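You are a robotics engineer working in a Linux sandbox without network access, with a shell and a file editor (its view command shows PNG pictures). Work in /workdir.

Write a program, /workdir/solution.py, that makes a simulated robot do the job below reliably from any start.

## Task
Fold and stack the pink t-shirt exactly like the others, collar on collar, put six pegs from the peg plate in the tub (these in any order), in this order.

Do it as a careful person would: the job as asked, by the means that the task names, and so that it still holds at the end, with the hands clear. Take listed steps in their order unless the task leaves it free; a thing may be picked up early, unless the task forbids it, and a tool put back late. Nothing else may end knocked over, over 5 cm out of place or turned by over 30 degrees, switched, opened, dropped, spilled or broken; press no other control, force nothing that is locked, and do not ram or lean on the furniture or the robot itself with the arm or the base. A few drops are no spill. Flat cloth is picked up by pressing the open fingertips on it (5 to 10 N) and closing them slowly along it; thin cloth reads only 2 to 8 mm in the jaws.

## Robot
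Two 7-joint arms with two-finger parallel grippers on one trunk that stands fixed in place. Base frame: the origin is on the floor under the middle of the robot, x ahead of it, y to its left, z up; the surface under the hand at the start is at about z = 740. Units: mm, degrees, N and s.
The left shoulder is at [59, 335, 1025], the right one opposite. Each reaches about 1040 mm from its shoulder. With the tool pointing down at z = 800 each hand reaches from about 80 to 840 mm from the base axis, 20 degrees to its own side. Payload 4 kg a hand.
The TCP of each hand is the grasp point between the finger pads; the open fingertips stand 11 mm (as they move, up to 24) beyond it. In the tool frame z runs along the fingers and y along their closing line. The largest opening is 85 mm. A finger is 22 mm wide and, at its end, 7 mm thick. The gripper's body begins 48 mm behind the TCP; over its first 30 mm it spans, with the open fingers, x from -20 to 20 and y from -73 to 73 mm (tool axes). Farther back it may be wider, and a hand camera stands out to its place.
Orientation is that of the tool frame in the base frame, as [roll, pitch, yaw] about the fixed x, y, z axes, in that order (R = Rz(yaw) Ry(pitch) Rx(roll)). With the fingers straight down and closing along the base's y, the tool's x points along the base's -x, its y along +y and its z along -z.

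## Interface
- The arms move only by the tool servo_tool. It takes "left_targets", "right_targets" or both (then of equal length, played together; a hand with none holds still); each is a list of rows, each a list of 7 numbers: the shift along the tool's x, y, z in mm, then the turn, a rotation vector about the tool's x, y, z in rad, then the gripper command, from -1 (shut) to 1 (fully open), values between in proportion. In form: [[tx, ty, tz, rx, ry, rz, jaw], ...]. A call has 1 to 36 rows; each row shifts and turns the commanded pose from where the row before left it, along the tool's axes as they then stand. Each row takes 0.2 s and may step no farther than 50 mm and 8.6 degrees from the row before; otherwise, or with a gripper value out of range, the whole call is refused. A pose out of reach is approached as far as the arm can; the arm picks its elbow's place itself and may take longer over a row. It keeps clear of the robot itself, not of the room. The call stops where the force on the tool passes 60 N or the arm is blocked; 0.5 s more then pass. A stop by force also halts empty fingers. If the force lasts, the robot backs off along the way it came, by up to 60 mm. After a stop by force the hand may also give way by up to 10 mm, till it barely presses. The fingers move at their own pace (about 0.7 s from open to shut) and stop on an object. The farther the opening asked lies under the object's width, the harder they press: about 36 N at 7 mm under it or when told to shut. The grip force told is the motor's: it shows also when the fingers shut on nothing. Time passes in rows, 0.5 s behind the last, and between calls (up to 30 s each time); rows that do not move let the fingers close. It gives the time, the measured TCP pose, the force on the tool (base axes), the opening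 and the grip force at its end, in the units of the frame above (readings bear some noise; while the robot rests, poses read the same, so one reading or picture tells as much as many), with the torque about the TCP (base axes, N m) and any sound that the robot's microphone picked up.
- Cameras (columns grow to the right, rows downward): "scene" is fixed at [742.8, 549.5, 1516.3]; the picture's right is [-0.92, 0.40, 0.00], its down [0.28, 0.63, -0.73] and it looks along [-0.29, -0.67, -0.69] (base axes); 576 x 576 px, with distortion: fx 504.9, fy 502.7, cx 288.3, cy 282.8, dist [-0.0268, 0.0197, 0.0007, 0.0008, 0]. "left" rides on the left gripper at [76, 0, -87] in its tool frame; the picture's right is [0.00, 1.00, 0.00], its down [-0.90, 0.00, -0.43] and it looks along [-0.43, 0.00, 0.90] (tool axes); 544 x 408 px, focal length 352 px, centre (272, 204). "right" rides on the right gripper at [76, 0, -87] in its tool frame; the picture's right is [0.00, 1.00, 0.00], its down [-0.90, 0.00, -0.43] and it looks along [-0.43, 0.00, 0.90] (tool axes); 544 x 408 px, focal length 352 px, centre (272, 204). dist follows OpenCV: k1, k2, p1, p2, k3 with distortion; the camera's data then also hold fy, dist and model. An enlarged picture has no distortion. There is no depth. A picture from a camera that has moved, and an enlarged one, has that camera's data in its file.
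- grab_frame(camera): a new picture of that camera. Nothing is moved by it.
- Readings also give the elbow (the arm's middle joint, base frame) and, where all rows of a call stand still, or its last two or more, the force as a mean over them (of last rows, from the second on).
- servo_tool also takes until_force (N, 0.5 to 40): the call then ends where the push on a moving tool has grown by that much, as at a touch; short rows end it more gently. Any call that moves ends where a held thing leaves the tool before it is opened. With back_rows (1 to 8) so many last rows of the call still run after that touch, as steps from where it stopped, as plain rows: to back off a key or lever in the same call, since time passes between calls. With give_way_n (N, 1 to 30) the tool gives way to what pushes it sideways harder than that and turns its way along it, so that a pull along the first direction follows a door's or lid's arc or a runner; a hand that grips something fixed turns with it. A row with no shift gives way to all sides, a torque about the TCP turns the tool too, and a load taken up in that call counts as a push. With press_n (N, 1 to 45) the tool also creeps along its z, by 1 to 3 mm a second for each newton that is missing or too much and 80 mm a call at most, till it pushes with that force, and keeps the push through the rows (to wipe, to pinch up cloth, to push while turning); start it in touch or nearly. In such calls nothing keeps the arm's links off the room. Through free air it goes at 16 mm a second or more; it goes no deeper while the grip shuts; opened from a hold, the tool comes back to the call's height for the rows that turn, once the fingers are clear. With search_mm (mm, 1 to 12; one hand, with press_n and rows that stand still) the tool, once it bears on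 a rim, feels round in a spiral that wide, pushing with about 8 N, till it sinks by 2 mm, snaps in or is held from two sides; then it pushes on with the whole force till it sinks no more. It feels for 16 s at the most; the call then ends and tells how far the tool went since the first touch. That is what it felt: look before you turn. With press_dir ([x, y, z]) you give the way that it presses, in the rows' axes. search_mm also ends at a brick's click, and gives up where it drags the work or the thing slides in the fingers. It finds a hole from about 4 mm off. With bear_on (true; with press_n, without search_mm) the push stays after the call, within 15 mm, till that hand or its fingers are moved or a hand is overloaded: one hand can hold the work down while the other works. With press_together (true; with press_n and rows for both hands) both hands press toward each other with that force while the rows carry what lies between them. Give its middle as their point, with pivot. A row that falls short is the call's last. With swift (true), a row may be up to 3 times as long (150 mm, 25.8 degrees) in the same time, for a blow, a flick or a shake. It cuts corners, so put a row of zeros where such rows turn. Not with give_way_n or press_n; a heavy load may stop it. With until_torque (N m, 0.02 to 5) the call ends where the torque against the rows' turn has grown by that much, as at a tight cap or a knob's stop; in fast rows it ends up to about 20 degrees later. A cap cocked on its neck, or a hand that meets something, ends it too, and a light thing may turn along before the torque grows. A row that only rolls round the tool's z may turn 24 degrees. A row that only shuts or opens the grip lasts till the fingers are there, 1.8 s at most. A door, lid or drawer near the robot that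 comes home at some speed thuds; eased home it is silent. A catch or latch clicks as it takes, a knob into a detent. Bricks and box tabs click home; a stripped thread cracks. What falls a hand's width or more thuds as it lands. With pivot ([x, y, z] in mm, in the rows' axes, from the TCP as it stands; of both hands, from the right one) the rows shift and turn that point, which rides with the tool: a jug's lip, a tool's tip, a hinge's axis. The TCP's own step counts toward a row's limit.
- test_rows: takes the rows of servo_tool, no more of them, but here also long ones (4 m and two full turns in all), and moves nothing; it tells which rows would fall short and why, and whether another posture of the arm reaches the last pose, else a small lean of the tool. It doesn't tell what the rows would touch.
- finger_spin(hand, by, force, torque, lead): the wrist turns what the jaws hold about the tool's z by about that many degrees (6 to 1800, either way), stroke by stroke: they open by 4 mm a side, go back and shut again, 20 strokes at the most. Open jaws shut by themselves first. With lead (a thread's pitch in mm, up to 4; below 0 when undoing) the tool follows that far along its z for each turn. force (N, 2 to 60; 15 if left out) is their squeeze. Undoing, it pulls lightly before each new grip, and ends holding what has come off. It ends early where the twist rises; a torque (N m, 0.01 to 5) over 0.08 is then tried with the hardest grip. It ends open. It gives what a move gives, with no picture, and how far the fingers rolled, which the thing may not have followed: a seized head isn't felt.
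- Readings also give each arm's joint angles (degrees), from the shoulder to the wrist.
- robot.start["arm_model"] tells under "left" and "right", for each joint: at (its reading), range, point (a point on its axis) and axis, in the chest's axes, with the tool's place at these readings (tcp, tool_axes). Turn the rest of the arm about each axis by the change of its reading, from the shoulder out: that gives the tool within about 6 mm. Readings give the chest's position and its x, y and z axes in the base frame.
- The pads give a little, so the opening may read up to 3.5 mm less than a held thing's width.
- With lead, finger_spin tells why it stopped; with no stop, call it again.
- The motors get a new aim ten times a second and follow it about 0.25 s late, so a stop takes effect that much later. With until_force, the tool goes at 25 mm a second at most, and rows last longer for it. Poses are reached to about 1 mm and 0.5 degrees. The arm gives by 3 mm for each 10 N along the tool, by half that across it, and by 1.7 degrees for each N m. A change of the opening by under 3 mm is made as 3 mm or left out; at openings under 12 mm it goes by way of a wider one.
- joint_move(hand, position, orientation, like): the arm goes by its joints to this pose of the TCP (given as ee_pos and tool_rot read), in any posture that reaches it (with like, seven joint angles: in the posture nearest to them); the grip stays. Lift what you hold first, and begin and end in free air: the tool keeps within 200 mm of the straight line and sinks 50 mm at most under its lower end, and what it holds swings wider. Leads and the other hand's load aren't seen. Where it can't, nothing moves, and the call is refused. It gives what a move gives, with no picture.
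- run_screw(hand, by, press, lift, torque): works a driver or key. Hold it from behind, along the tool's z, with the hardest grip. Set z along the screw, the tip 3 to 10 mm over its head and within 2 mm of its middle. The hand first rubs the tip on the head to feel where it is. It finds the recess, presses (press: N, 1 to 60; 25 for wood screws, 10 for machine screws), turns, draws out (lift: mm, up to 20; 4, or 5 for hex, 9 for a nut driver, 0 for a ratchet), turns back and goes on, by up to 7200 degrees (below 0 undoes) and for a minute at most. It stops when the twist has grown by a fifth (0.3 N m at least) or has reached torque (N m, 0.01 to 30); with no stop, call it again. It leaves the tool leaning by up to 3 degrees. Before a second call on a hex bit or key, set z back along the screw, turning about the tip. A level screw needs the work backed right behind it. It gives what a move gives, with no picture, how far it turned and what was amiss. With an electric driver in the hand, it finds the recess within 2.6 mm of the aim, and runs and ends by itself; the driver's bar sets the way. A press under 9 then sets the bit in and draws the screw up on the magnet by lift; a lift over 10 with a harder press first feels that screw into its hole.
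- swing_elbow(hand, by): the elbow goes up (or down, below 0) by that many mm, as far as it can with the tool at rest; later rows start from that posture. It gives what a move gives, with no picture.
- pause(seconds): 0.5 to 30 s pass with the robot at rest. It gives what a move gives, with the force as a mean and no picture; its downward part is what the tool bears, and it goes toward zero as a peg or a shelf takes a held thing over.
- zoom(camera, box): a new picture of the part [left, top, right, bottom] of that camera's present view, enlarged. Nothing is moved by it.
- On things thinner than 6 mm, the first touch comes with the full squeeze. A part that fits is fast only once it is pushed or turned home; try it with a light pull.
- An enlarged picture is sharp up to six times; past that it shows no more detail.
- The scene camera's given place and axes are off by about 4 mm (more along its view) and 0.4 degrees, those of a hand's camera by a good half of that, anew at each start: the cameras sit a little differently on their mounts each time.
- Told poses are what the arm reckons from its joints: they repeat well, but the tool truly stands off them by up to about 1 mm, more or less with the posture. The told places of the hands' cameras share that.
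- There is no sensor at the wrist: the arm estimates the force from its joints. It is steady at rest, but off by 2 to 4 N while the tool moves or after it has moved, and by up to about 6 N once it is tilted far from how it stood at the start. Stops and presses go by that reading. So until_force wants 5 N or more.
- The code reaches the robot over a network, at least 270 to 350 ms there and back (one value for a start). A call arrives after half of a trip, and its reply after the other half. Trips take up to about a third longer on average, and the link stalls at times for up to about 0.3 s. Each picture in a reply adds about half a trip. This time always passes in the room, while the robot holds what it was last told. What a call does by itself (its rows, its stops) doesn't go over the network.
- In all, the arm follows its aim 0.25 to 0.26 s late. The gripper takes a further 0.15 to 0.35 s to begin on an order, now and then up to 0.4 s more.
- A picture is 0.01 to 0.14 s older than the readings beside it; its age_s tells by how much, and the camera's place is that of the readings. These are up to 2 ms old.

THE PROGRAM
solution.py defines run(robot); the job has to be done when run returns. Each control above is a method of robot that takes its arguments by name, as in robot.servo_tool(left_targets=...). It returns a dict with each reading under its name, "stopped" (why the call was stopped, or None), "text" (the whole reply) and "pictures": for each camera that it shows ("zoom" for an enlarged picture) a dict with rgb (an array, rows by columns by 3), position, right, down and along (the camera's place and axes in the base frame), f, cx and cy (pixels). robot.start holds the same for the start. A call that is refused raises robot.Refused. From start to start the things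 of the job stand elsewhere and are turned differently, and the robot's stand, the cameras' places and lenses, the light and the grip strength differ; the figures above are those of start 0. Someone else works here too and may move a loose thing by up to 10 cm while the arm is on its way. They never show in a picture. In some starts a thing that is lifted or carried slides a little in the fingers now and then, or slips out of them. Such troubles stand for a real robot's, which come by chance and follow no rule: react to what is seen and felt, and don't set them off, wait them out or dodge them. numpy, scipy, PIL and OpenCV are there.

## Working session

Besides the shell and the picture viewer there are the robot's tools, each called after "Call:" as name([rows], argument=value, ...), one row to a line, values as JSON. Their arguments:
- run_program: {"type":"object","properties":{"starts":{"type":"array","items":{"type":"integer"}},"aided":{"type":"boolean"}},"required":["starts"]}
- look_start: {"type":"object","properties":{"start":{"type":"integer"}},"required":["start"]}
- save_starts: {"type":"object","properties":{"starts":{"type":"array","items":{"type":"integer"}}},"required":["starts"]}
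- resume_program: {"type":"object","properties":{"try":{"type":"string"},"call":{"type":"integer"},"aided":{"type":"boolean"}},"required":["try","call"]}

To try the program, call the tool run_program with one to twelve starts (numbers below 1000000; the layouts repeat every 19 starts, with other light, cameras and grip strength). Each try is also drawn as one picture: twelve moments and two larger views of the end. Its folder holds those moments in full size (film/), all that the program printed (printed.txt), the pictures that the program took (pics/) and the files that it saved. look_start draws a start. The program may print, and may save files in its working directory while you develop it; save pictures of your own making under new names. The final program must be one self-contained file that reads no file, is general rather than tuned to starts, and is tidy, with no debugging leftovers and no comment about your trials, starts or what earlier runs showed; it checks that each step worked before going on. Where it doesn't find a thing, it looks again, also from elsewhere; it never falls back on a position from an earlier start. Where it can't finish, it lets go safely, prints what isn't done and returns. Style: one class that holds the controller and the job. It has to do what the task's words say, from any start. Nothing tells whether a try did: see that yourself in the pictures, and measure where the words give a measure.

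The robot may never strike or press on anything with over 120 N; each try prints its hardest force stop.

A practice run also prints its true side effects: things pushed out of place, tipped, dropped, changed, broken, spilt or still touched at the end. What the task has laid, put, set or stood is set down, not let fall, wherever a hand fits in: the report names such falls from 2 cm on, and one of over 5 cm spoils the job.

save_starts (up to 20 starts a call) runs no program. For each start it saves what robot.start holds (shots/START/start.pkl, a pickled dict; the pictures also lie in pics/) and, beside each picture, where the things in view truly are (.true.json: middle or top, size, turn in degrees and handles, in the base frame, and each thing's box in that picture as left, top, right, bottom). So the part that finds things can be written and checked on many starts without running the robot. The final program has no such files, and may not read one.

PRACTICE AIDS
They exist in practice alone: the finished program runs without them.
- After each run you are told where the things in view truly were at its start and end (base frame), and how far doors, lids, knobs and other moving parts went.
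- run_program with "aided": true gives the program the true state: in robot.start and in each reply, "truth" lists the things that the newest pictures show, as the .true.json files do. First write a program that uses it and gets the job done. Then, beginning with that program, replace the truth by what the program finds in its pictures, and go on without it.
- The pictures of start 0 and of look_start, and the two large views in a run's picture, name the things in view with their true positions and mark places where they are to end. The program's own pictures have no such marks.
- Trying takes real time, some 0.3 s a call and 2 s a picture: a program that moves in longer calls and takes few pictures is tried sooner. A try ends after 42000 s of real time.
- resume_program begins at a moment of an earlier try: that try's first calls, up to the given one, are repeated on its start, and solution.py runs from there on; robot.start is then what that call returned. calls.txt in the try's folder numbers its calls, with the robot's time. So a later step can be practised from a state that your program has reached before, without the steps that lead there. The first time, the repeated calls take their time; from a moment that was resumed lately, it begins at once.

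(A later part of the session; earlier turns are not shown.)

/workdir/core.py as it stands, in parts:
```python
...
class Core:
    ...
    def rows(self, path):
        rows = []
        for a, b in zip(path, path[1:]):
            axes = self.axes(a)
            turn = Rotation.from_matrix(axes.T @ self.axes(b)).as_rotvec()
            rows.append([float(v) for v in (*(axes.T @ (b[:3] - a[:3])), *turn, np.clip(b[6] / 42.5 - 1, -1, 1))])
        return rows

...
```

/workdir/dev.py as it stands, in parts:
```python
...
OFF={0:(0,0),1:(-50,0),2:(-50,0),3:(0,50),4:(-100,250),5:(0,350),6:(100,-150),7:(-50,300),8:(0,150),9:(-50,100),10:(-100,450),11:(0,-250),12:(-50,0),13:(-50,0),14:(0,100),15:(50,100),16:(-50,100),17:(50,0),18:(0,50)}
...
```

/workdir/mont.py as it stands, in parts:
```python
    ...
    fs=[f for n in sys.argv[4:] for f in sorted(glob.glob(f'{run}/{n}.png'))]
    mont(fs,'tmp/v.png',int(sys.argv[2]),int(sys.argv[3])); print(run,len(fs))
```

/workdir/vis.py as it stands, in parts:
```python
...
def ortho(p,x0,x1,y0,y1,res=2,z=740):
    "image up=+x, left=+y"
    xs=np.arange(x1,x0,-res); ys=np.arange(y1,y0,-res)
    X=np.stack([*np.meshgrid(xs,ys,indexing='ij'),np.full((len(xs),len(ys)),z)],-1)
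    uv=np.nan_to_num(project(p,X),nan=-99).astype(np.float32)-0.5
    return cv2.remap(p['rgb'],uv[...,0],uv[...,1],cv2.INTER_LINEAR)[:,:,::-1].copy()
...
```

Call:
run_program(starts=[0,19,38,57,76,95], aided=true)

```text
start 0: the program ran to its end; ended at 158 s after 55 calls; force stops 0; side effects: none; picture: runs/007_start0/film.png
truly, at the start (base frame, mm): pink t-shirt middle [868.0, -22.0, 772.0], its own corners (two of the hem, then the upper outer ends) [[947.0, -19.0, 741.0], [875.0, -26.0, 741.0], [820.0, 77.0, 741.0], [922.0, -100.0, 741.0]], the middle of its top edge [784.0, 2.0, 745.0], 20% lying open; peg middle [449.0, 68.0, 752.0], turned -159.0 degrees; tub top [640.0, 22.0, 744.0], turned -6.0 degrees; peg middle [443.0, 107.0, 752.0], turned 18.0 degrees; peg middle [497.0, -36.0, 752.0], turned 21.0 degrees; peg middle [476.0, -3.0, 752.0], turned -161.0 degrees; peg middle [470.0, 36.0, 752.0], turned 25.0 degrees; peg middle [422.0, 139.0, 752.0], turned -156.0 degrees; grooved post middle [600.0, 315.0, 829.0], turned -90.0 degrees; grooved post middle [600.0, 365.0, 829.0], turned -90.0 degrees; corner knob middle [520.0, 310.0, 752.0], turned -90.0 degrees; grooved post middle [600.0, 415.0, 829.0], turned -90.0 degrees; peg plate middle [460.0, 52.0, 745.0], turned -159.0 degrees; corner knob middle [520.0, 365.0, 752.0], turned -90.0 degrees; top frame middle [400.0, 320.0, 745.0], turned -90.0 degrees; tub middle [640.0, 22.0, 778.0], turned -6.0 degrees
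truly, at the end (base frame, mm): pink t-shirt middle [403.0, -328.0, 753.0], its own corners (two of the hem, then the upper outer ends) [[292.0, -426.0, 748.0], [322.0, -259.0, 749.0], [447.0, -281.0, 749.0], [417.0, -461.0, 753.0]], the middle of its top edge [283.0, -277.0, 753.0], 36% lying open; peg middle [449.0, 68.0, 752.0], turned -159.0 degrees; tub top [640.0, 22.0, 744.0], turned -6.0 degrees; peg middle [443.0, 107.0, 752.0], turned 18.0 degrees; peg middle [497.0, -36.0, 752.0], turned 21.0 degrees; peg middle [476.0, -3.0, 752.0], turned -161.0 degrees; peg middle [470.0, 36.0, 752.0], turned 25.0 degrees; peg middle [422.0, 139.0, 752.0], turned -156.0 degrees; folded blue t-shirt middle [487.0, -738.0, 775.0], turned -62.0 degrees; folded yellow t-shirt middle [493.0, -734.0, 754.0], turned -65.0 degrees; clothes tray middle [490.0, -732.0, 746.0], turned -64.0 degrees; grooved post middle [600.0, 315.0, 829.0], turned -90.0 degrees; grooved post middle [600.0, 365.0, 829.0], turned -90.0 degrees; grooved post middle [600.0, 415.0, 829.0], turned -90.0 degrees; top frame middle [400.0, 320.0, 745.0], turned -90.0 degrees; corner knob middle [520.0, 310.0, 752.0], turned -90.0 degrees

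start 19: the program ran to its end; ended at 174 s after 67 calls; force stops 0; side effects: none; picture: runs/007_start19/film.png
truly, at the start (base frame, mm): pink t-shirt middle [868.0, -22.0, 772.0], its own corners (two of the hem, then the upper outer ends) [[947.0, -19.0, 741.0], [875.0, -26.0, 741.0], [820.0, 78.0, 741.0], [922.0, -100.0, 741.0]], the middle of its top edge [784.0, 2.0, 745.0], 20% lying open; peg middle [449.0, 68.0, 752.0], turned -159.0 degrees; tub top [640.0, 22.0, 744.0], turned -6.0 degrees; peg middle [443.0, 107.0, 752.0], turned 18.0 degrees; peg middle [497.0, -35.0, 752.0], turned 21.0 degrees; peg middle [476.0, -3.0, 752.0], turned -161.0 degrees; peg middle [470.0, 36.0, 752.0], turned 25.0 degrees; peg middle [422.0, 140.0, 752.0], turned -156.0 degrees; grooved post middle [600.0, 315.0, 829.0], turned -90.0 degrees; grooved post middle [600.0, 365.0, 829.0], turned -90.0 degrees; top frame middle [400.0, 320.0, 745.0], turned -90.0 degrees; corner knob middle [520.0, 310.0, 752.0], turned -90.0 degrees; tub middle [640.0, 22.0, 778.0], turned -6.0 degrees; peg plate middle [460.0, 52.0, 745.0], turned -159.0 degrees; grooved post middle [600.0, 415.0, 829.0], turned -90.0 degrees; corner knob middle [520.0, 365.0, 752.0], turned -90.0 degrees
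truly, at the end (base frame, mm): pink t-shirt middle [474.0, -738.0, 806.0], its own corners (two of the hem, then the upper outer ends) [[556.0, -610.0, 756.0], [583.0, -683.0, 799.0], [452.0, -721.0, 799.0], [440.0, -790.0, 788.0]], the middle of its top edge [513.0, -726.0, 792.0], 24% lying open; peg middle [449.0, 68.0, 752.0], turned -159.0 degrees; tub top [640.0, 22.0, 744.0], turned -6.0 degrees; peg middle [443.0, 107.0, 752.0], turned 18.0 degrees; peg middle [497.0, -35.0, 752.0], turned 21.0 degrees; peg middle [476.0, -3.0, 752.0], turned -161.0 degrees; peg middle [470.0, 36.0, 752.0], turned 25.0 degrees; peg middle [422.0, 140.0, 752.0], turned -156.0 degrees; folded blue t-shirt middle [487.0, -738.0, 775.0], turned -62.0 degrees; folded yellow t-shirt middle [494.0, -734.0, 754.0], turned -65.0 degrees; clothes tray middle [490.0, -732.0, 746.0], turned -64.0 degrees; grooved post middle [600.0, 315.0, 829.0], turned -90.0 degrees; grooved post middle [600.0, 365.0, 829.0], turned -90.0 degrees; grooved post middle [600.0, 415.0, 829.0], turned -90.0 degrees; top frame middle [400.0, 320.0, 745.0], turned -90.0 degrees; corner knob middle [520.0, 310.0, 752.0], turned -90.0 degrees

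start 38: the program ran to its end; ended at 185 s after 67 calls; force stops 0; side effects: none; picture: runs/007_start38/film.png
truly, at the start (base frame, mm): pink t-shirt middle [868.0, -22.0, 772.0], its own corners (two of the hem, then the upper outer ends) [[947.0, -19.0, 741.0], [875.0, -26.0, 741.0], [820.0, 78.0, 741.0], [922.0, -100.0, 741.0]], the middle of its top edge [784.0, 2.0, 745.0], 20% lying open; peg middle [449.0, 68.0, 752.0], turned -159.0 degrees; peg middle [443.0, 107.0, 752.0], turned 18.0 degrees; peg middle [497.0, -35.0, 752.0], turned 21.0 degrees; peg middle [476.0, -3.0, 752.0], turned -161.0 degrees; peg middle [470.0, 36.0, 752.0], turned 25.0 degrees; peg middle [422.0, 140.0, 752.0], turned -156.0 degrees; grooved post middle [600.0, 315.0, 829.0], turned -90.0 degrees; grooved post middle [600.0, 365.0, 829.0], turned -90.0 degrees; grooved post middle [600.0, 415.0, 829.0], turned -90.0 degrees; corner knob middle [520.0, 310.0, 752.0], turned -90.0 degrees; corner knob middle [520.0, 365.0, 752.0], turned -90.0 degrees; top frame middle [400.0, 320.0, 745.0], turned -90.0 degrees; corner knob middle [520.0, 420.0, 752.0], turned -90.0 degrees; tub middle [640.0, 22.0, 778.0], turned -6.0 degrees; peg plate middle [460.0, 52.0, 745.0], turned -159.0 degrees
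truly, at the end (base frame, mm): pink t-shirt middle [473.0, -734.0, 800.0], its own corners (two of the hem, then the upper outer ends) [[595.0, -649.0, 779.0], [543.0, -705.0, 810.0], [421.0, -702.0, 791.0], [490.0, -580.0, 762.0]], the middle of its top edge [517.0, -741.0, 787.0], 30% lying open; peg middle [449.0, 68.0, 752.0], turned -159.0 degrees; peg middle [443.0, 107.0, 752.0], turned 18.0 degrees; peg middle [497.0, -35.0, 752.0], turned 21.0 degrees; peg middle [476.0, -3.0, 752.0], turned -161.0 degrees; peg middle [470.0, 36.0, 752.0], turned 25.0 degrees; peg middle [422.0, 140.0, 752.0], turned -156.0 degrees; folded blue t-shirt middle [489.0, -713.0, 775.0], turned -61.0 degrees; folded yellow t-shirt middle [495.0, -709.0, 754.0], turned -63.0 degrees; clothes tray middle [491.0, -707.0, 746.0], turned -61.0 degrees; grooved post middle [600.0, 315.0, 829.0], turned -90.0 degrees; grooved post middle [600.0, 365.0, 829.0], turned -90.0 degrees; grooved post middle [600.0, 415.0, 829.0], turned -90.0 degrees; top frame middle [400.0, 320.0, 745.0], turned -90.0 degrees; corner knob middle [520.0, 310.0, 752.0], turned -90.0 degrees; corner knob middle [520.0, 365.0, 752.0], turned -90.0 degrees

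start 57: the program ran to its end; ended at 161 s after 55 calls; force stops 0; side effects: none; picture: runs/007_start57/film.png
truly, at the start (base frame, mm): pink t-shirt middle [868.0, -22.0, 772.0], its own corners (two of the hem, then the upper outer ends) [[947.0, -19.0, 741.0], [875.0, -26.0, 741.0], [820.0, 78.0, 741.0], [922.0, -100.0, 741.0]], the middle of its top edge [784.0, 2.0, 745.0], 20% lying open; peg middle [449.0, 68.0, 752.0], turned -159.0 degrees; tub top [640.0, 22.0, 744.0], turned -6.0 degrees; peg middle [443.0, 107.0, 752.0], turned 18.0 degrees; peg middle [497.0, -35.0, 752.0], turned 21.0 degrees; peg middle [476.0, -3.0, 752.0], turned -161.0 degrees; peg middle [470.0, 36.0, 752.0], turned 25.0 degrees; peg middle [422.0, 140.0, 752.0], turned -156.0 degrees; grooved post middle [600.0, 315.0, 829.0], turned -90.0 degrees; grooved post middle [600.0, 365.0, 829.0], turned -90.0 degrees; corner knob middle [520.0, 310.0, 752.0], turned -90.0 degrees; grooved post middle [600.0, 415.0, 829.0], turned -90.0 degrees; corner knob middle [520.0, 365.0, 752.0], turned -90.0 degrees; top frame middle [400.0, 320.0, 745.0], turned -90.0 degrees; corner knob middle [520.0, 420.0, 752.0], turned -90.0 degrees; peg plate middle [460.0, 52.0, 745.0], turned -159.0 degrees
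truly, at the end (base frame, mm): pink t-shirt middle [475.0, -757.0, 804.0], its own corners (two of the hem, then the upper outer ends) [[572.0, -658.0, 787.0], [600.0, -699.0, 788.0], [462.0, -804.0, 786.0], [451.0, -725.0, 786.0]], the middle of its top edge [518.0, -760.0, 796.0], 24% lying open; peg middle [449.0, 68.0, 752.0], turned -159.0 degrees; tub top [640.0, 22.0, 744.0], turned -6.0 degrees; peg middle [443.0, 107.0, 752.0], turned 18.0 degrees; peg middle [497.0, -35.0, 752.0], turned 21.0 degrees; peg middle [476.0, -3.0, 752.0], turned -161.0 degrees; peg middle [470.0, 36.0, 752.0], turned 25.0 degrees; peg middle [422.0, 140.0, 752.0], turned -156.0 degrees; folded blue t-shirt middle [487.0, -738.0, 775.0], turned -62.0 degrees; folded yellow t-shirt middle [494.0, -734.0, 754.0], turned -65.0 degrees; clothes tray middle [490.0, -732.0, 746.0], turned -64.0 degrees; grooved post middle [600.0, 315.0, 829.0], turned -90.0 degrees; grooved post middle [600.0, 365.0, 829.0], turned -90.0 degrees; grooved post middle [600.0, 415.0, 829.0], turned -90.0 degrees; top frame middle [400.0, 320.0, 745.0], turned -90.0 degrees; corner knob middle [520.0, 310.0, 752.0], turned -90.0 degrees

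start 76: the program ran to its end; ended at 166 s after 55 calls; force stops 0; side effects: none; picture: runs/007_start76/film.png
truly, at the start (base frame, mm): pink t-shirt middle [868.0, -22.0, 772.0], its own corners (two of the hem, then the upper outer ends) [[947.0, -19.0, 741.0], [875.0, -26.0, 741.0], [820.0, 77.0, 741.0], [922.0, -100.0, 741.0]], the middle of its top edge [784.0, 2.0, 745.0], 20% lying open; peg middle [449.0, 68.0, 752.0], turned -159.0 degrees; tub top [640.0, 22.0, 744.0], turned -6.0 degrees; peg middle [443.0, 107.0, 752.0], turned 18.0 degrees; peg middle [497.0, -36.0, 752.0], turned 21.0 degrees; peg middle [476.0, -3.0, 752.0], turned -161.0 degrees; peg middle [470.0, 36.0, 752.0], turned 25.0 degrees; peg middle [422.0, 139.0, 752.0], turned -156.0 degrees; grooved post middle [600.0, 315.0, 829.0], turned -90.0 degrees; tub middle [640.0, 22.0, 778.0], turned -6.0 degrees; top frame middle [400.0, 320.0, 745.0], turned -90.0 degrees; grooved post middle [600.0, 365.0, 829.0], turned -90.0 degrees; peg plate middle [460.0, 52.0, 745.0], turned -159.0 degrees; corner knob middle [520.0, 310.0, 752.0], turned -90.0 degrees; corner knob middle [520.0, 365.0, 752.0], turned -90.0 degrees; grooved post middle [600.0, 415.0, 829.0], turned -90.0 degrees
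truly, at the end (base frame, mm): pink t-shirt middle [465.0, -744.0, 805.0], its own corners (two of the hem, then the upper outer ends) [[560.0, -672.0, 796.0], [575.0, -703.0, 796.0], [426.0, -740.0, 796.0], [390.0, -761.0, 786.0]], the middle of its top edge [568.0, -738.0, 821.0], 24% lying open; peg middle [449.0, 68.0, 752.0], turned -159.0 degrees; tub top [640.0, 22.0, 744.0], turned -6.0 degrees; peg middle [443.0, 107.0, 752.0], turned 18.0 degrees; peg middle [497.0, -36.0, 752.0], turned 21.0 degrees; peg middle [476.0, -3.0, 752.0], turned -161.0 degrees; peg middle [470.0, 36.0, 752.0], turned 25.0 degrees; peg middle [422.0, 139.0, 752.0], turned -156.0 degrees; folded blue t-shirt middle [487.0, -738.0, 775.0], turned -62.0 degrees; folded yellow t-shirt middle [493.0, -734.0, 754.0], turned -65.0 degrees; clothes tray middle [490.0, -732.0, 746.0], turned -64.0 degrees; grooved post middle [600.0, 315.0, 829.0], turned -90.0 degrees; grooved post middle [600.0, 365.0, 829.0], turned -90.0 degrees; grooved post middle [600.0, 415.0, 829.0], turned -90.0 degrees; top frame middle [400.0, 320.0, 745.0], turned -90.0 degrees; corner knob middle [520.0, 310.0, 752.0], turned -90.0 degrees

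start 95: the program ran to its end; ended at 164 s after 55 calls; force stops 0; side effects: none; picture: runs/007_start95/film.png
truly, at the start (base frame, mm): pink t-shirt middle [868.0, -22.0, 772.0], its own corners (two of the hem, then the upper outer ends) [[947.0, -19.0, 741.0], [875.0, -26.0, 741.0], [820.0, 77.0, 741.0], [922.0, -100.0, 741.0]], the middle of its top edge [784.0, 2.0, 745.0], 20% lying open; peg middle [449.0, 68.0, 752.0], turned -159.0 degrees; tub top [640.0, 22.0, 744.0], turned -6.0 degrees; peg middle [443.0, 107.0, 752.0], turned 18.0 degrees; peg middle [497.0, -36.0, 752.0], turned 21.0 degrees; peg middle [476.0, -3.0, 752.0], turned -161.0 degrees; peg middle [470.0, 36.0, 752.0], turned 25.0 degrees; peg middle [422.0, 139.0, 752.0], turned -156.0 degrees; grooved post middle [600.0, 315.0, 829.0], turned -90.0 degrees; peg plate middle [460.0, 52.0, 745.0], turned -159.0 degrees; grooved post middle [600.0, 365.0, 829.0], turned -90.0 degrees; corner knob middle [520.0, 310.0, 752.0], turned -90.0 degrees; top frame middle [400.0, 320.0, 745.0], turned -90.0 degrees; corner knob middle [520.0, 365.0, 752.0], turned -90.0 degrees; grooved post middle [600.0, 415.0, 829.0], turned -90.0 degrees; tub middle [640.0, 22.0, 778.0], turned -6.0 degrees
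truly, at the end (base frame, mm): pink t-shirt middle [485.0, -742.0, 805.0], its own corners (two of the hem, then the upper outer ends) [[577.0, -633.0, 782.0], [631.0, -722.0, 779.0], [502.0, -743.0, 787.0], [447.0, -747.0, 800.0]], the middle of its top edge [539.0, -794.0, 821.0], 25% lying open; peg middle [449.0, 68.0, 752.0], turned -159.0 degrees; tub top [640.0, 22.0, 744.0], turned -6.0 degrees; peg middle [443.0, 107.0, 752.0], turned 18.0 degrees; peg middle [497.0, -36.0, 752.0], turned 21.0 degrees; peg middle [476.0, -3.0, 752.0], turned -161.0 degrees; peg middle [470.0, 36.0, 752.0], turned 25.0 degrees; peg middle [422.0, 139.0, 752.0], turned -156.0 degrees; folded blue t-shirt middle [487.0, -738.0, 775.0], turned -62.0 degrees; folded yellow t-shirt middle [493.0, -734.0, 754.0], turned -65.0 degrees; clothes tray middle [490.0, -732.0, 746.0], turned -64.0 degrees; grooved post middle [600.0, 315.0, 829.0], turned -90.0 degrees; grooved post middle [600.0, 365.0, 829.0], turned -90.0 degrees; grooved post middle [600.0, 415.0, 829.0], turned -90.0 degrees; top frame middle [400.0, 320.0, 745.0], turned -90.0 degrees; corner knob middle [520.0, 310.0, 752.0], turned -90.0 degrees
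```

```bash
cd /workdir; cat > om.py <<'EOF'
# ortho montage: om.py RUN 'glob' res  -> one row per start
import sys,glob,os,re
from vis import *
from dev import OFF
run,pat,res=sys.argv[1],sys.argv[2].split(','),float(sys.argv[3]); rows=[]
only=[int(a) for a in sys.argv[4:]]
for r in sorted(glob.glob(f'runs/{run}_start*'),key=lambda r:int(r.split('start')[1])):
    s=int(r.split('start')[1]); o=OFF[s%19]; ims=[]
    if only and s not in only: continue
    for f in sorted(set(f for q in pat for f in glob.glob(f'{r}/p*{q}.pkl'))):
        p=pickle.load(open(f,'rb'))['pic']
        if 'dist' in p: continue
        B=(240+o[0],790+o[0],-620+o[1],-50+o[1]); z=744
        if f.endswith('z.pkl'): B=(240+o[0],790+o[0],-1000+o[1],-430+o[1]); z=795
        im=ortho(p,*B,res,z); cv2.putText(im,f'{s} '+os.path.basename(f)[:-4],(2,12),0,.4,(0,255,255),1); ims.append(im)
    if ims: rows.append(np.hstack(ims))
W=max(r.shape[1] for r in rows); cv2.imwrite('tmp/v.png',np.vstack([np.pad(r,((0,0),(0,W-r.shape[1]),(0,0))) for r in rows]))
EOF
python3 om.py 007 'c,m,d,e,z' 2.6; grep -c . runs/007*/log.txt; grep -h -E 'reach|Error|stopped' runs/007*/log.txt | grep -v 'changed by' | sed 's/|C.*open//' | cut -c1-260
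```

```text
runs/007_start0/log.txt:47
runs/007_start19/log.txt:57
runs/007_start38/log.txt:57
runs/007_start57/log.txt:47
runs/007_start76/log.txt:47
runs/007_start95/log.txt:47
 1346 t 101.1 fpinch   |l 311 -318 877 F 1 2 -1 o40.2 |r 585 -521 833 F -1 0 -1 o40.6 0.72  left hand out of reach, a:row 6 (row 6: the arm would meet the other arm; short by 115.0 mm and 3.0 degrees)
 1349 t 102.1 fpinch   |l 311 -318 877 F 1 1 -1 o40.2 |r 585 -518 818 F 0 0 -1 o40.6 0.72  left hand out of reach, a:row 1 (row 1: the arm would meet the other arm; short by 37.0 mm and 1.0 degrees)
 1399 t 109.0 fold     |l 297 -356 790 F 1 -1 0 o45.2 |r 596 -300 830 F 0 -1 -1 o44.9 0.72  left hand out of reach, a:row 3 (row 3: the arm would meet the other arm; short by 42.0 mm and 0.0 degrees)
 1592 t 133.4 fold     |l 429 261 1152 F -2 0 0 o84.8 |r 581 -498 831 F 1 -1 0 o0.0 0.62 stopped in row 3 (right hand): the held thing left the tool; the commanded pose is now the measured one
 1189 t  88.6 fpinch   |l 356 -18 954 F -1 0 0 o40.5 |r 589 -175 929 F 1 0 1 o40.0 0.97  left hand out of reach, a:row 4 (row 4: the arm would meet the robot's body; short by 103.0 mm and 5.0 degrees)
 1433 t 113.7 fpinch   |l 311 -380 863 F 0 -2 -2 o39.7 |r 591 -551 832 F 0 2 0 o40.5 0.73  left hand out of reach, a:row 6 (row 6: the arm would meet the other arm; short by 68.0 mm and 1.0 degrees)
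 1436 t 114.9 fpinch   |l 311 -380 863 F 0 -2 -2 o39.7 |r 591 -552 813 F -1 0 1 o40.5 0.73  left hand out of reach, a:row 1 (row 1: the arm would meet the other arm; short by 36.0 mm and 0.0 degrees)
 1492 t 121.5 fold     |l 308 -369 803 F -2 -2 -1 o45.1 |r 604 -286 831 F 1 0 1 o44.8 0.73  left hand out of reach, a:row 3 (row 3: the arm would meet the other arm; short by 29.0 mm and 0.0 degrees)
 1303 t 103.7 fpinch   |l 316 -313 885 F 1 3 0 o40.7 |r 562 -504 911 F -1 0 -1 o40.3 0.84  left hand out of reach, a:row 5 (row 5: the arm would meet the other arm; short by 7.0 mm and 0.0 degrees)
 1306 t 104.9 fpinch   |l 316 -313 885 F 0 3 0 o40.7 |r 567 -511 877 F -2 1 -1 o40.3 0.84  left hand out of reach, a:row 1 (row 1: the arm would meet the other arm; short by 43.0 mm and 1.0 degrees)
 1348 t 112.1 fold     |l 296 -399 792 F 2 0 -2 o45.1 |r 569 -279 831 F 0 0 0 o45.1 0.84  left hand out of reach, a:row 3 (row 3: the arm would meet the other arm; short by 41.0 mm and 0.0 degrees)
```

View /workdir/tmp/v.png

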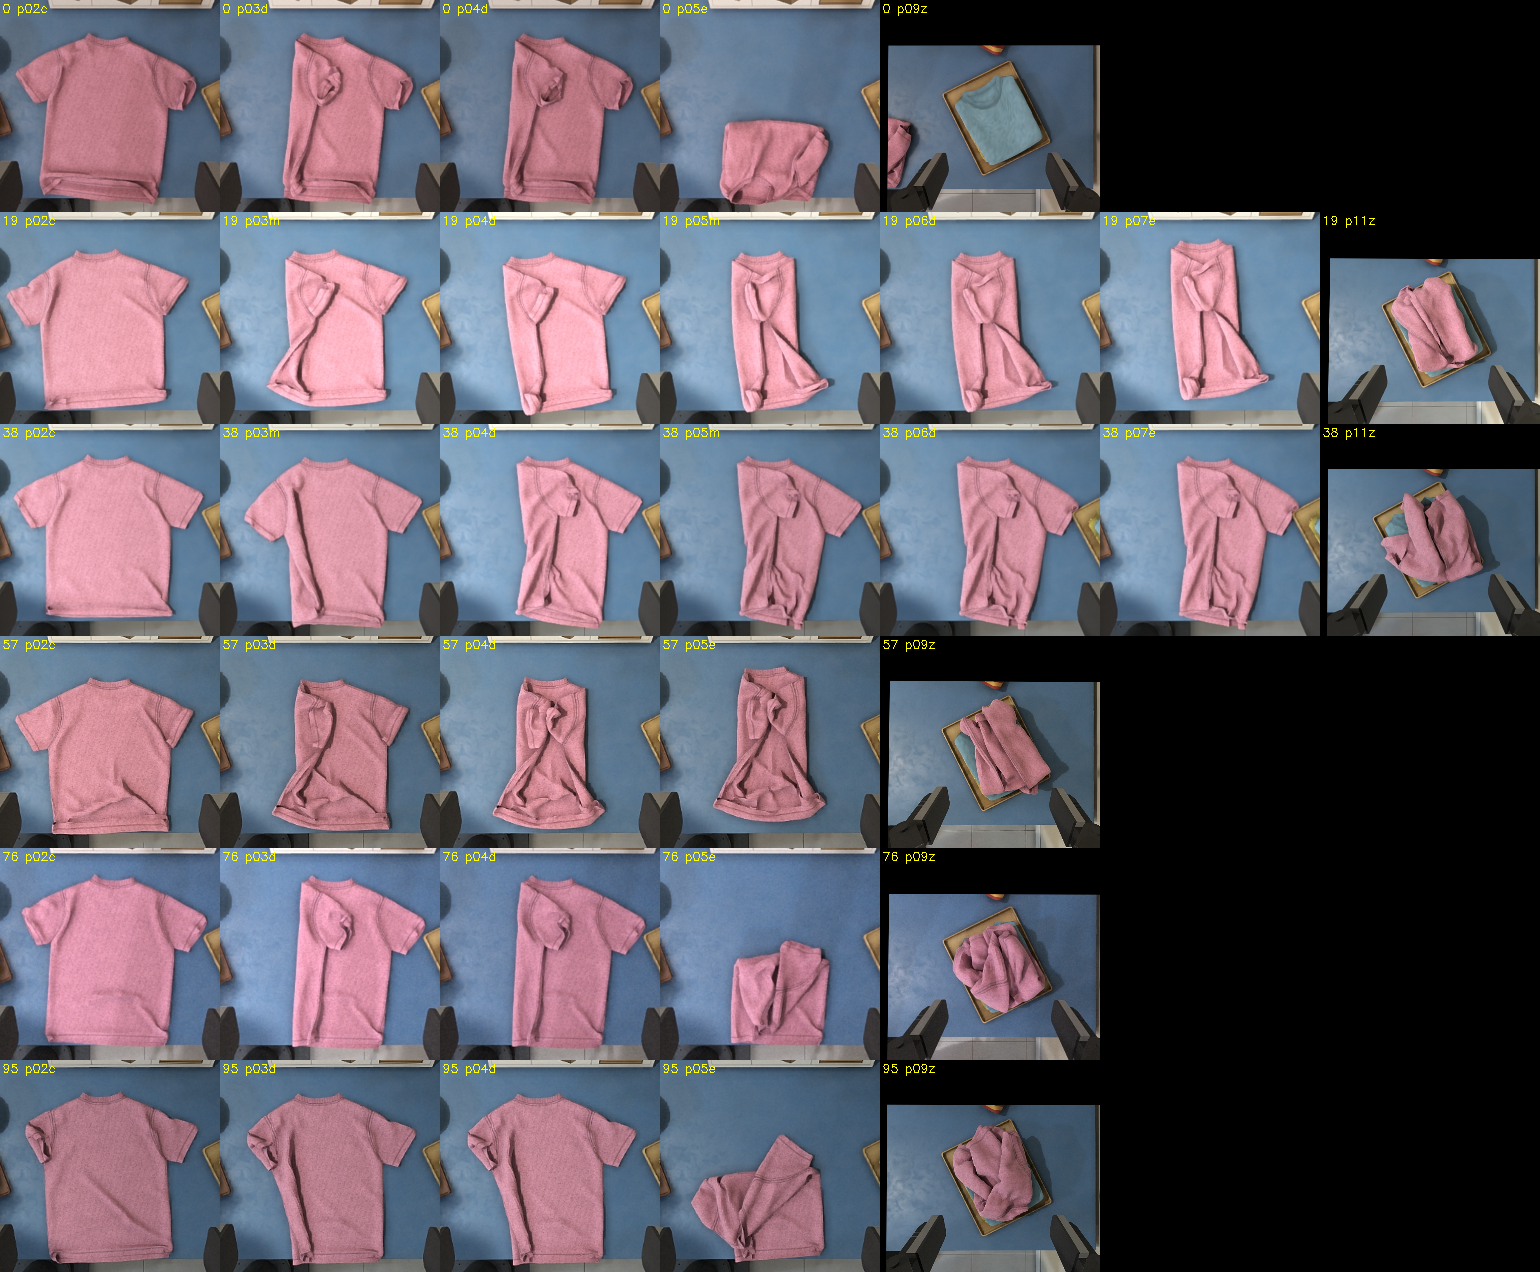

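```bash
cd /workdir && ls && cat core.py
```

```text
__pycache__
core.py
dev.py
devlib.py
exp1.py
mont.py
om.py
pics
runs
shots
solution.py
start0
tmp
vis.py
import numpy as np, cv2
from scipy import ndimage
from scipy.spatial.transform import Rotation

HANDS = ("left", "right")
SHOULDER = {"left": np.array([59.0, 335.0, 1025.0]), "right": np.array([59.0, -335.0, 1025.0])}
UPPER_ARM, FOREARM, WRIST_TO_TCP = 421.0, 314.0, 310.0
CAMERA_IN_TOOL = np.array([76.0, 0.0, -87.0])

def unit(deg):
    return np.array([np.cos(np.radians(deg)), np.sin(np.radians(deg))])
def bearing(v):
    return float(np.degrees(np.arctan2(v[1], v[0])))
def wrap(deg, period=360.0):
    return (deg + period / 2) % period - period / 2
def norm(v):
    return float(np.linalg.norm(v))

class Core:
    """A pose is (x, y, z, az, lean x, lean y, opening)."""
    def __init__(self, robot):
        self.robot = robot
        self.now = robot.start
        self.table = 740.0
        self.aim = {h: self.measured(h, 180.0 if h == "right" else -180.0) for h in HANDS}

    @staticmethod
    def axes(pose):
        c, s = unit(pose[3])
        upright = np.array([[c, s, 0.0], [s, -c, 0.0], [0.0, 0.0, -1.0]])
        return Rotation.from_rotvec([pose[5], -pose[4], 0.0], degrees=True).as_matrix() @ upright

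    def measured(self, hand, near_az):
        axes = Rotation.from_euler("xyz", self.now[hand + "_tool_rot"], degrees=True).as_matrix()
        z = axes[:, 2]
        lean = z[:2] / max(norm(z[:2]), 1e-9) * np.degrees(np.arctan2(norm(z[:2]), -z[2]))
        upright = Rotation.from_rotvec([-lean[1], lean[0], 0.0], degrees=True).as_matrix() @ axes
        az = near_az + wrap(bearing(upright[:2, 0]) - near_az)
        return np.array([*self.now[hand + "_ee_pos"], az, *lean, self.now[hand + "_opening"]])

    def strain(self, hand, pose):
        """How far (mm or degrees) a pose lies outside the arm's comfortable range; 0 inside."""
        z = self.axes(pose)[:, 2]
        arm = pose[:3] - WRIST_TO_TCP * z - SHOULDER[hand]
        d = norm(arm)
        if not 275 <= d <= 712:
            return max(275 - d, d - 712)
        u = arm / d
        up = np.array([0.0, 0.0, 1.0]) - u[2] * u
        along = (d * d + FOREARM ** 2 - UPPER_ARM ** 2) / (2 * d)
        fore = along * u - np.sqrt(FOREARM ** 2 - along ** 2) * up / norm(up)
        return max(0.0, np.degrees(np.arccos(np.clip(fore @ z / FOREARM, -1, 1))) - 106)

    def outward(self, hand, point):
        return bearing(np.asarray(point[:2]) - SHOULDER[hand][:2])

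    def pose(self, hand, point, az=None, opening=None, lean=0.0):
        """The pose at a point with the least lean (away from the shoulder) that the arm allows."""
        out = self.outward(hand, point)
        az = self.aim[hand][3] if az is None else az
        opening = self.aim[hand][6] if opening is None else opening
        options = [np.array([*point, az, *(t * unit(out)), opening])
                   for t in sorted(range(-45, 111, 3), key=lambda t: abs(t - lean))]
        for option in options:
            if self.strain(hand, option) == 0:
                return option
        return min(options, key=lambda option: self.strain(hand, option))

    def shifted(self, pose, by=(0, 0, 0), opening=None):
        pose = pose.copy()
        pose[:3] += by
        if opening is not None:
            pose[6] = opening
        return pose

    def move(self, routes, step=48.0, **options):
        """Takes the hands through their waypoints together. A waypoint may be (pose, step)."""
        swift = step > 50
        turn = 24.0 if swift else 8.0
        routes = {h: r if isinstance(r, list) else [r] for h, r in routes.items()}
        paths = {h: [self.aim[h]] for h in routes}
        for k in range(max(len(r) for r in routes.values())):
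            goals, rows = {}, 1
            for h, route in routes.items():
                goal = route[min(k, len(route) - 1)]
                goal, pace = goal if isinstance(goal, tuple) else (goal, step)
                change = goal - paths[h][-1]
                rows = max(rows, norm(change[:3]) / pace, (abs(change[3]) + norm(change[4:6])) / turn)
                goals[h] = goal
            for h, goal in goals.items():
                part = np.linspace(paths[h][-1], goal, int(np.ceil(rows - 1e-6)) + 1)[1:]
                part[:, 6] = goal[6]
                paths[h].extend(part)
        if swift:
            options["swift"] = True
        count = len(next(iter(paths.values()))) - 1
        for first in range(0, count, 36):
            parts = {h: p[first:first + 37] for h, p in paths.items()}
            self.now = self.robot.servo_tool(**{h + "_targets": self.rows(p) for h, p in parts.items()}, **options)
            short = any("out of reach" in key for key in self.now)
            for h, part in parts.items():
                self.aim[h] = part[-1].copy()
                if self.now["stopped"] or short or "press_n" in options:
                    self.aim[h][:6] = self.measured(h, self.az_by_path(h, part))[:6]
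            self.moved()
            if self.now["stopped"]:
                return False
        return not short

    def az_by_path(self, hand, path):
        here = np.array(self.now[hand + "_ee_pos"])
        return min(path, key=lambda p: norm(p[:3] - here))[3]

    def rows(self, path):
        rows = []
        for a, b in zip(path, path[1:]):
            axes = self.axes(a)
            turn = Rotation.from_matrix(axes.T @ self.axes(b)).as_rotvec()
            rows.append([float(v) for v in (*(axes.T @ (b[:3] - a[:3])), *turn, np.clip(b[6] / 42.5 - 1, -1, 1))])
        return rows

    def moved(self):
        pass

    @staticmethod
    def tip_length(opening):
        return 24.2 - 57.15 * (1 - np.sqrt(1 - (opening / 114.3 - 0.103) ** 2))

    def touch_pose(self, hand, spot, across, opening, z=None, slack=30):
        """The pose whose fingertips stand on a spot and close along the bearing `across`, or nearly."""
        z = self.table if z is None else z
        out = self.outward(hand, spot)
        best = None
        for off in sorted(range(-slack, slack + 1, 10), key=abs):
            for side in (90, -90):
                az = out + wrap(across + off + side - out)
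                if abs(az - out) > 150:
                    continue
                for tilt in (0, 8, -8, 16, -16, 24, -24, 30, 36, 42, 48, 54):
                    c, s = unit(tilt)
                    tip = self.tip_length(opening)
                    edge = np.sign(tilt) * 9.0
                    back = tip * s - edge * c * min(1.0, abs(tilt) / 16)
                    pose = np.array([*(np.asarray(spot[:2]) - back * unit(az)), z + tip * c + edge * s, az, *(tilt * unit(az)), opening])
                    strain = self.strain(hand, pose)
                    cost = 10 * strain + abs(off) + 0.5 * abs(tilt) + 0.1 * abs(az - out)
                    if best is None or cost < best[0]:
                        best = (cost, pose)
                    if strain == 0:
                        break
        return best[1]
```

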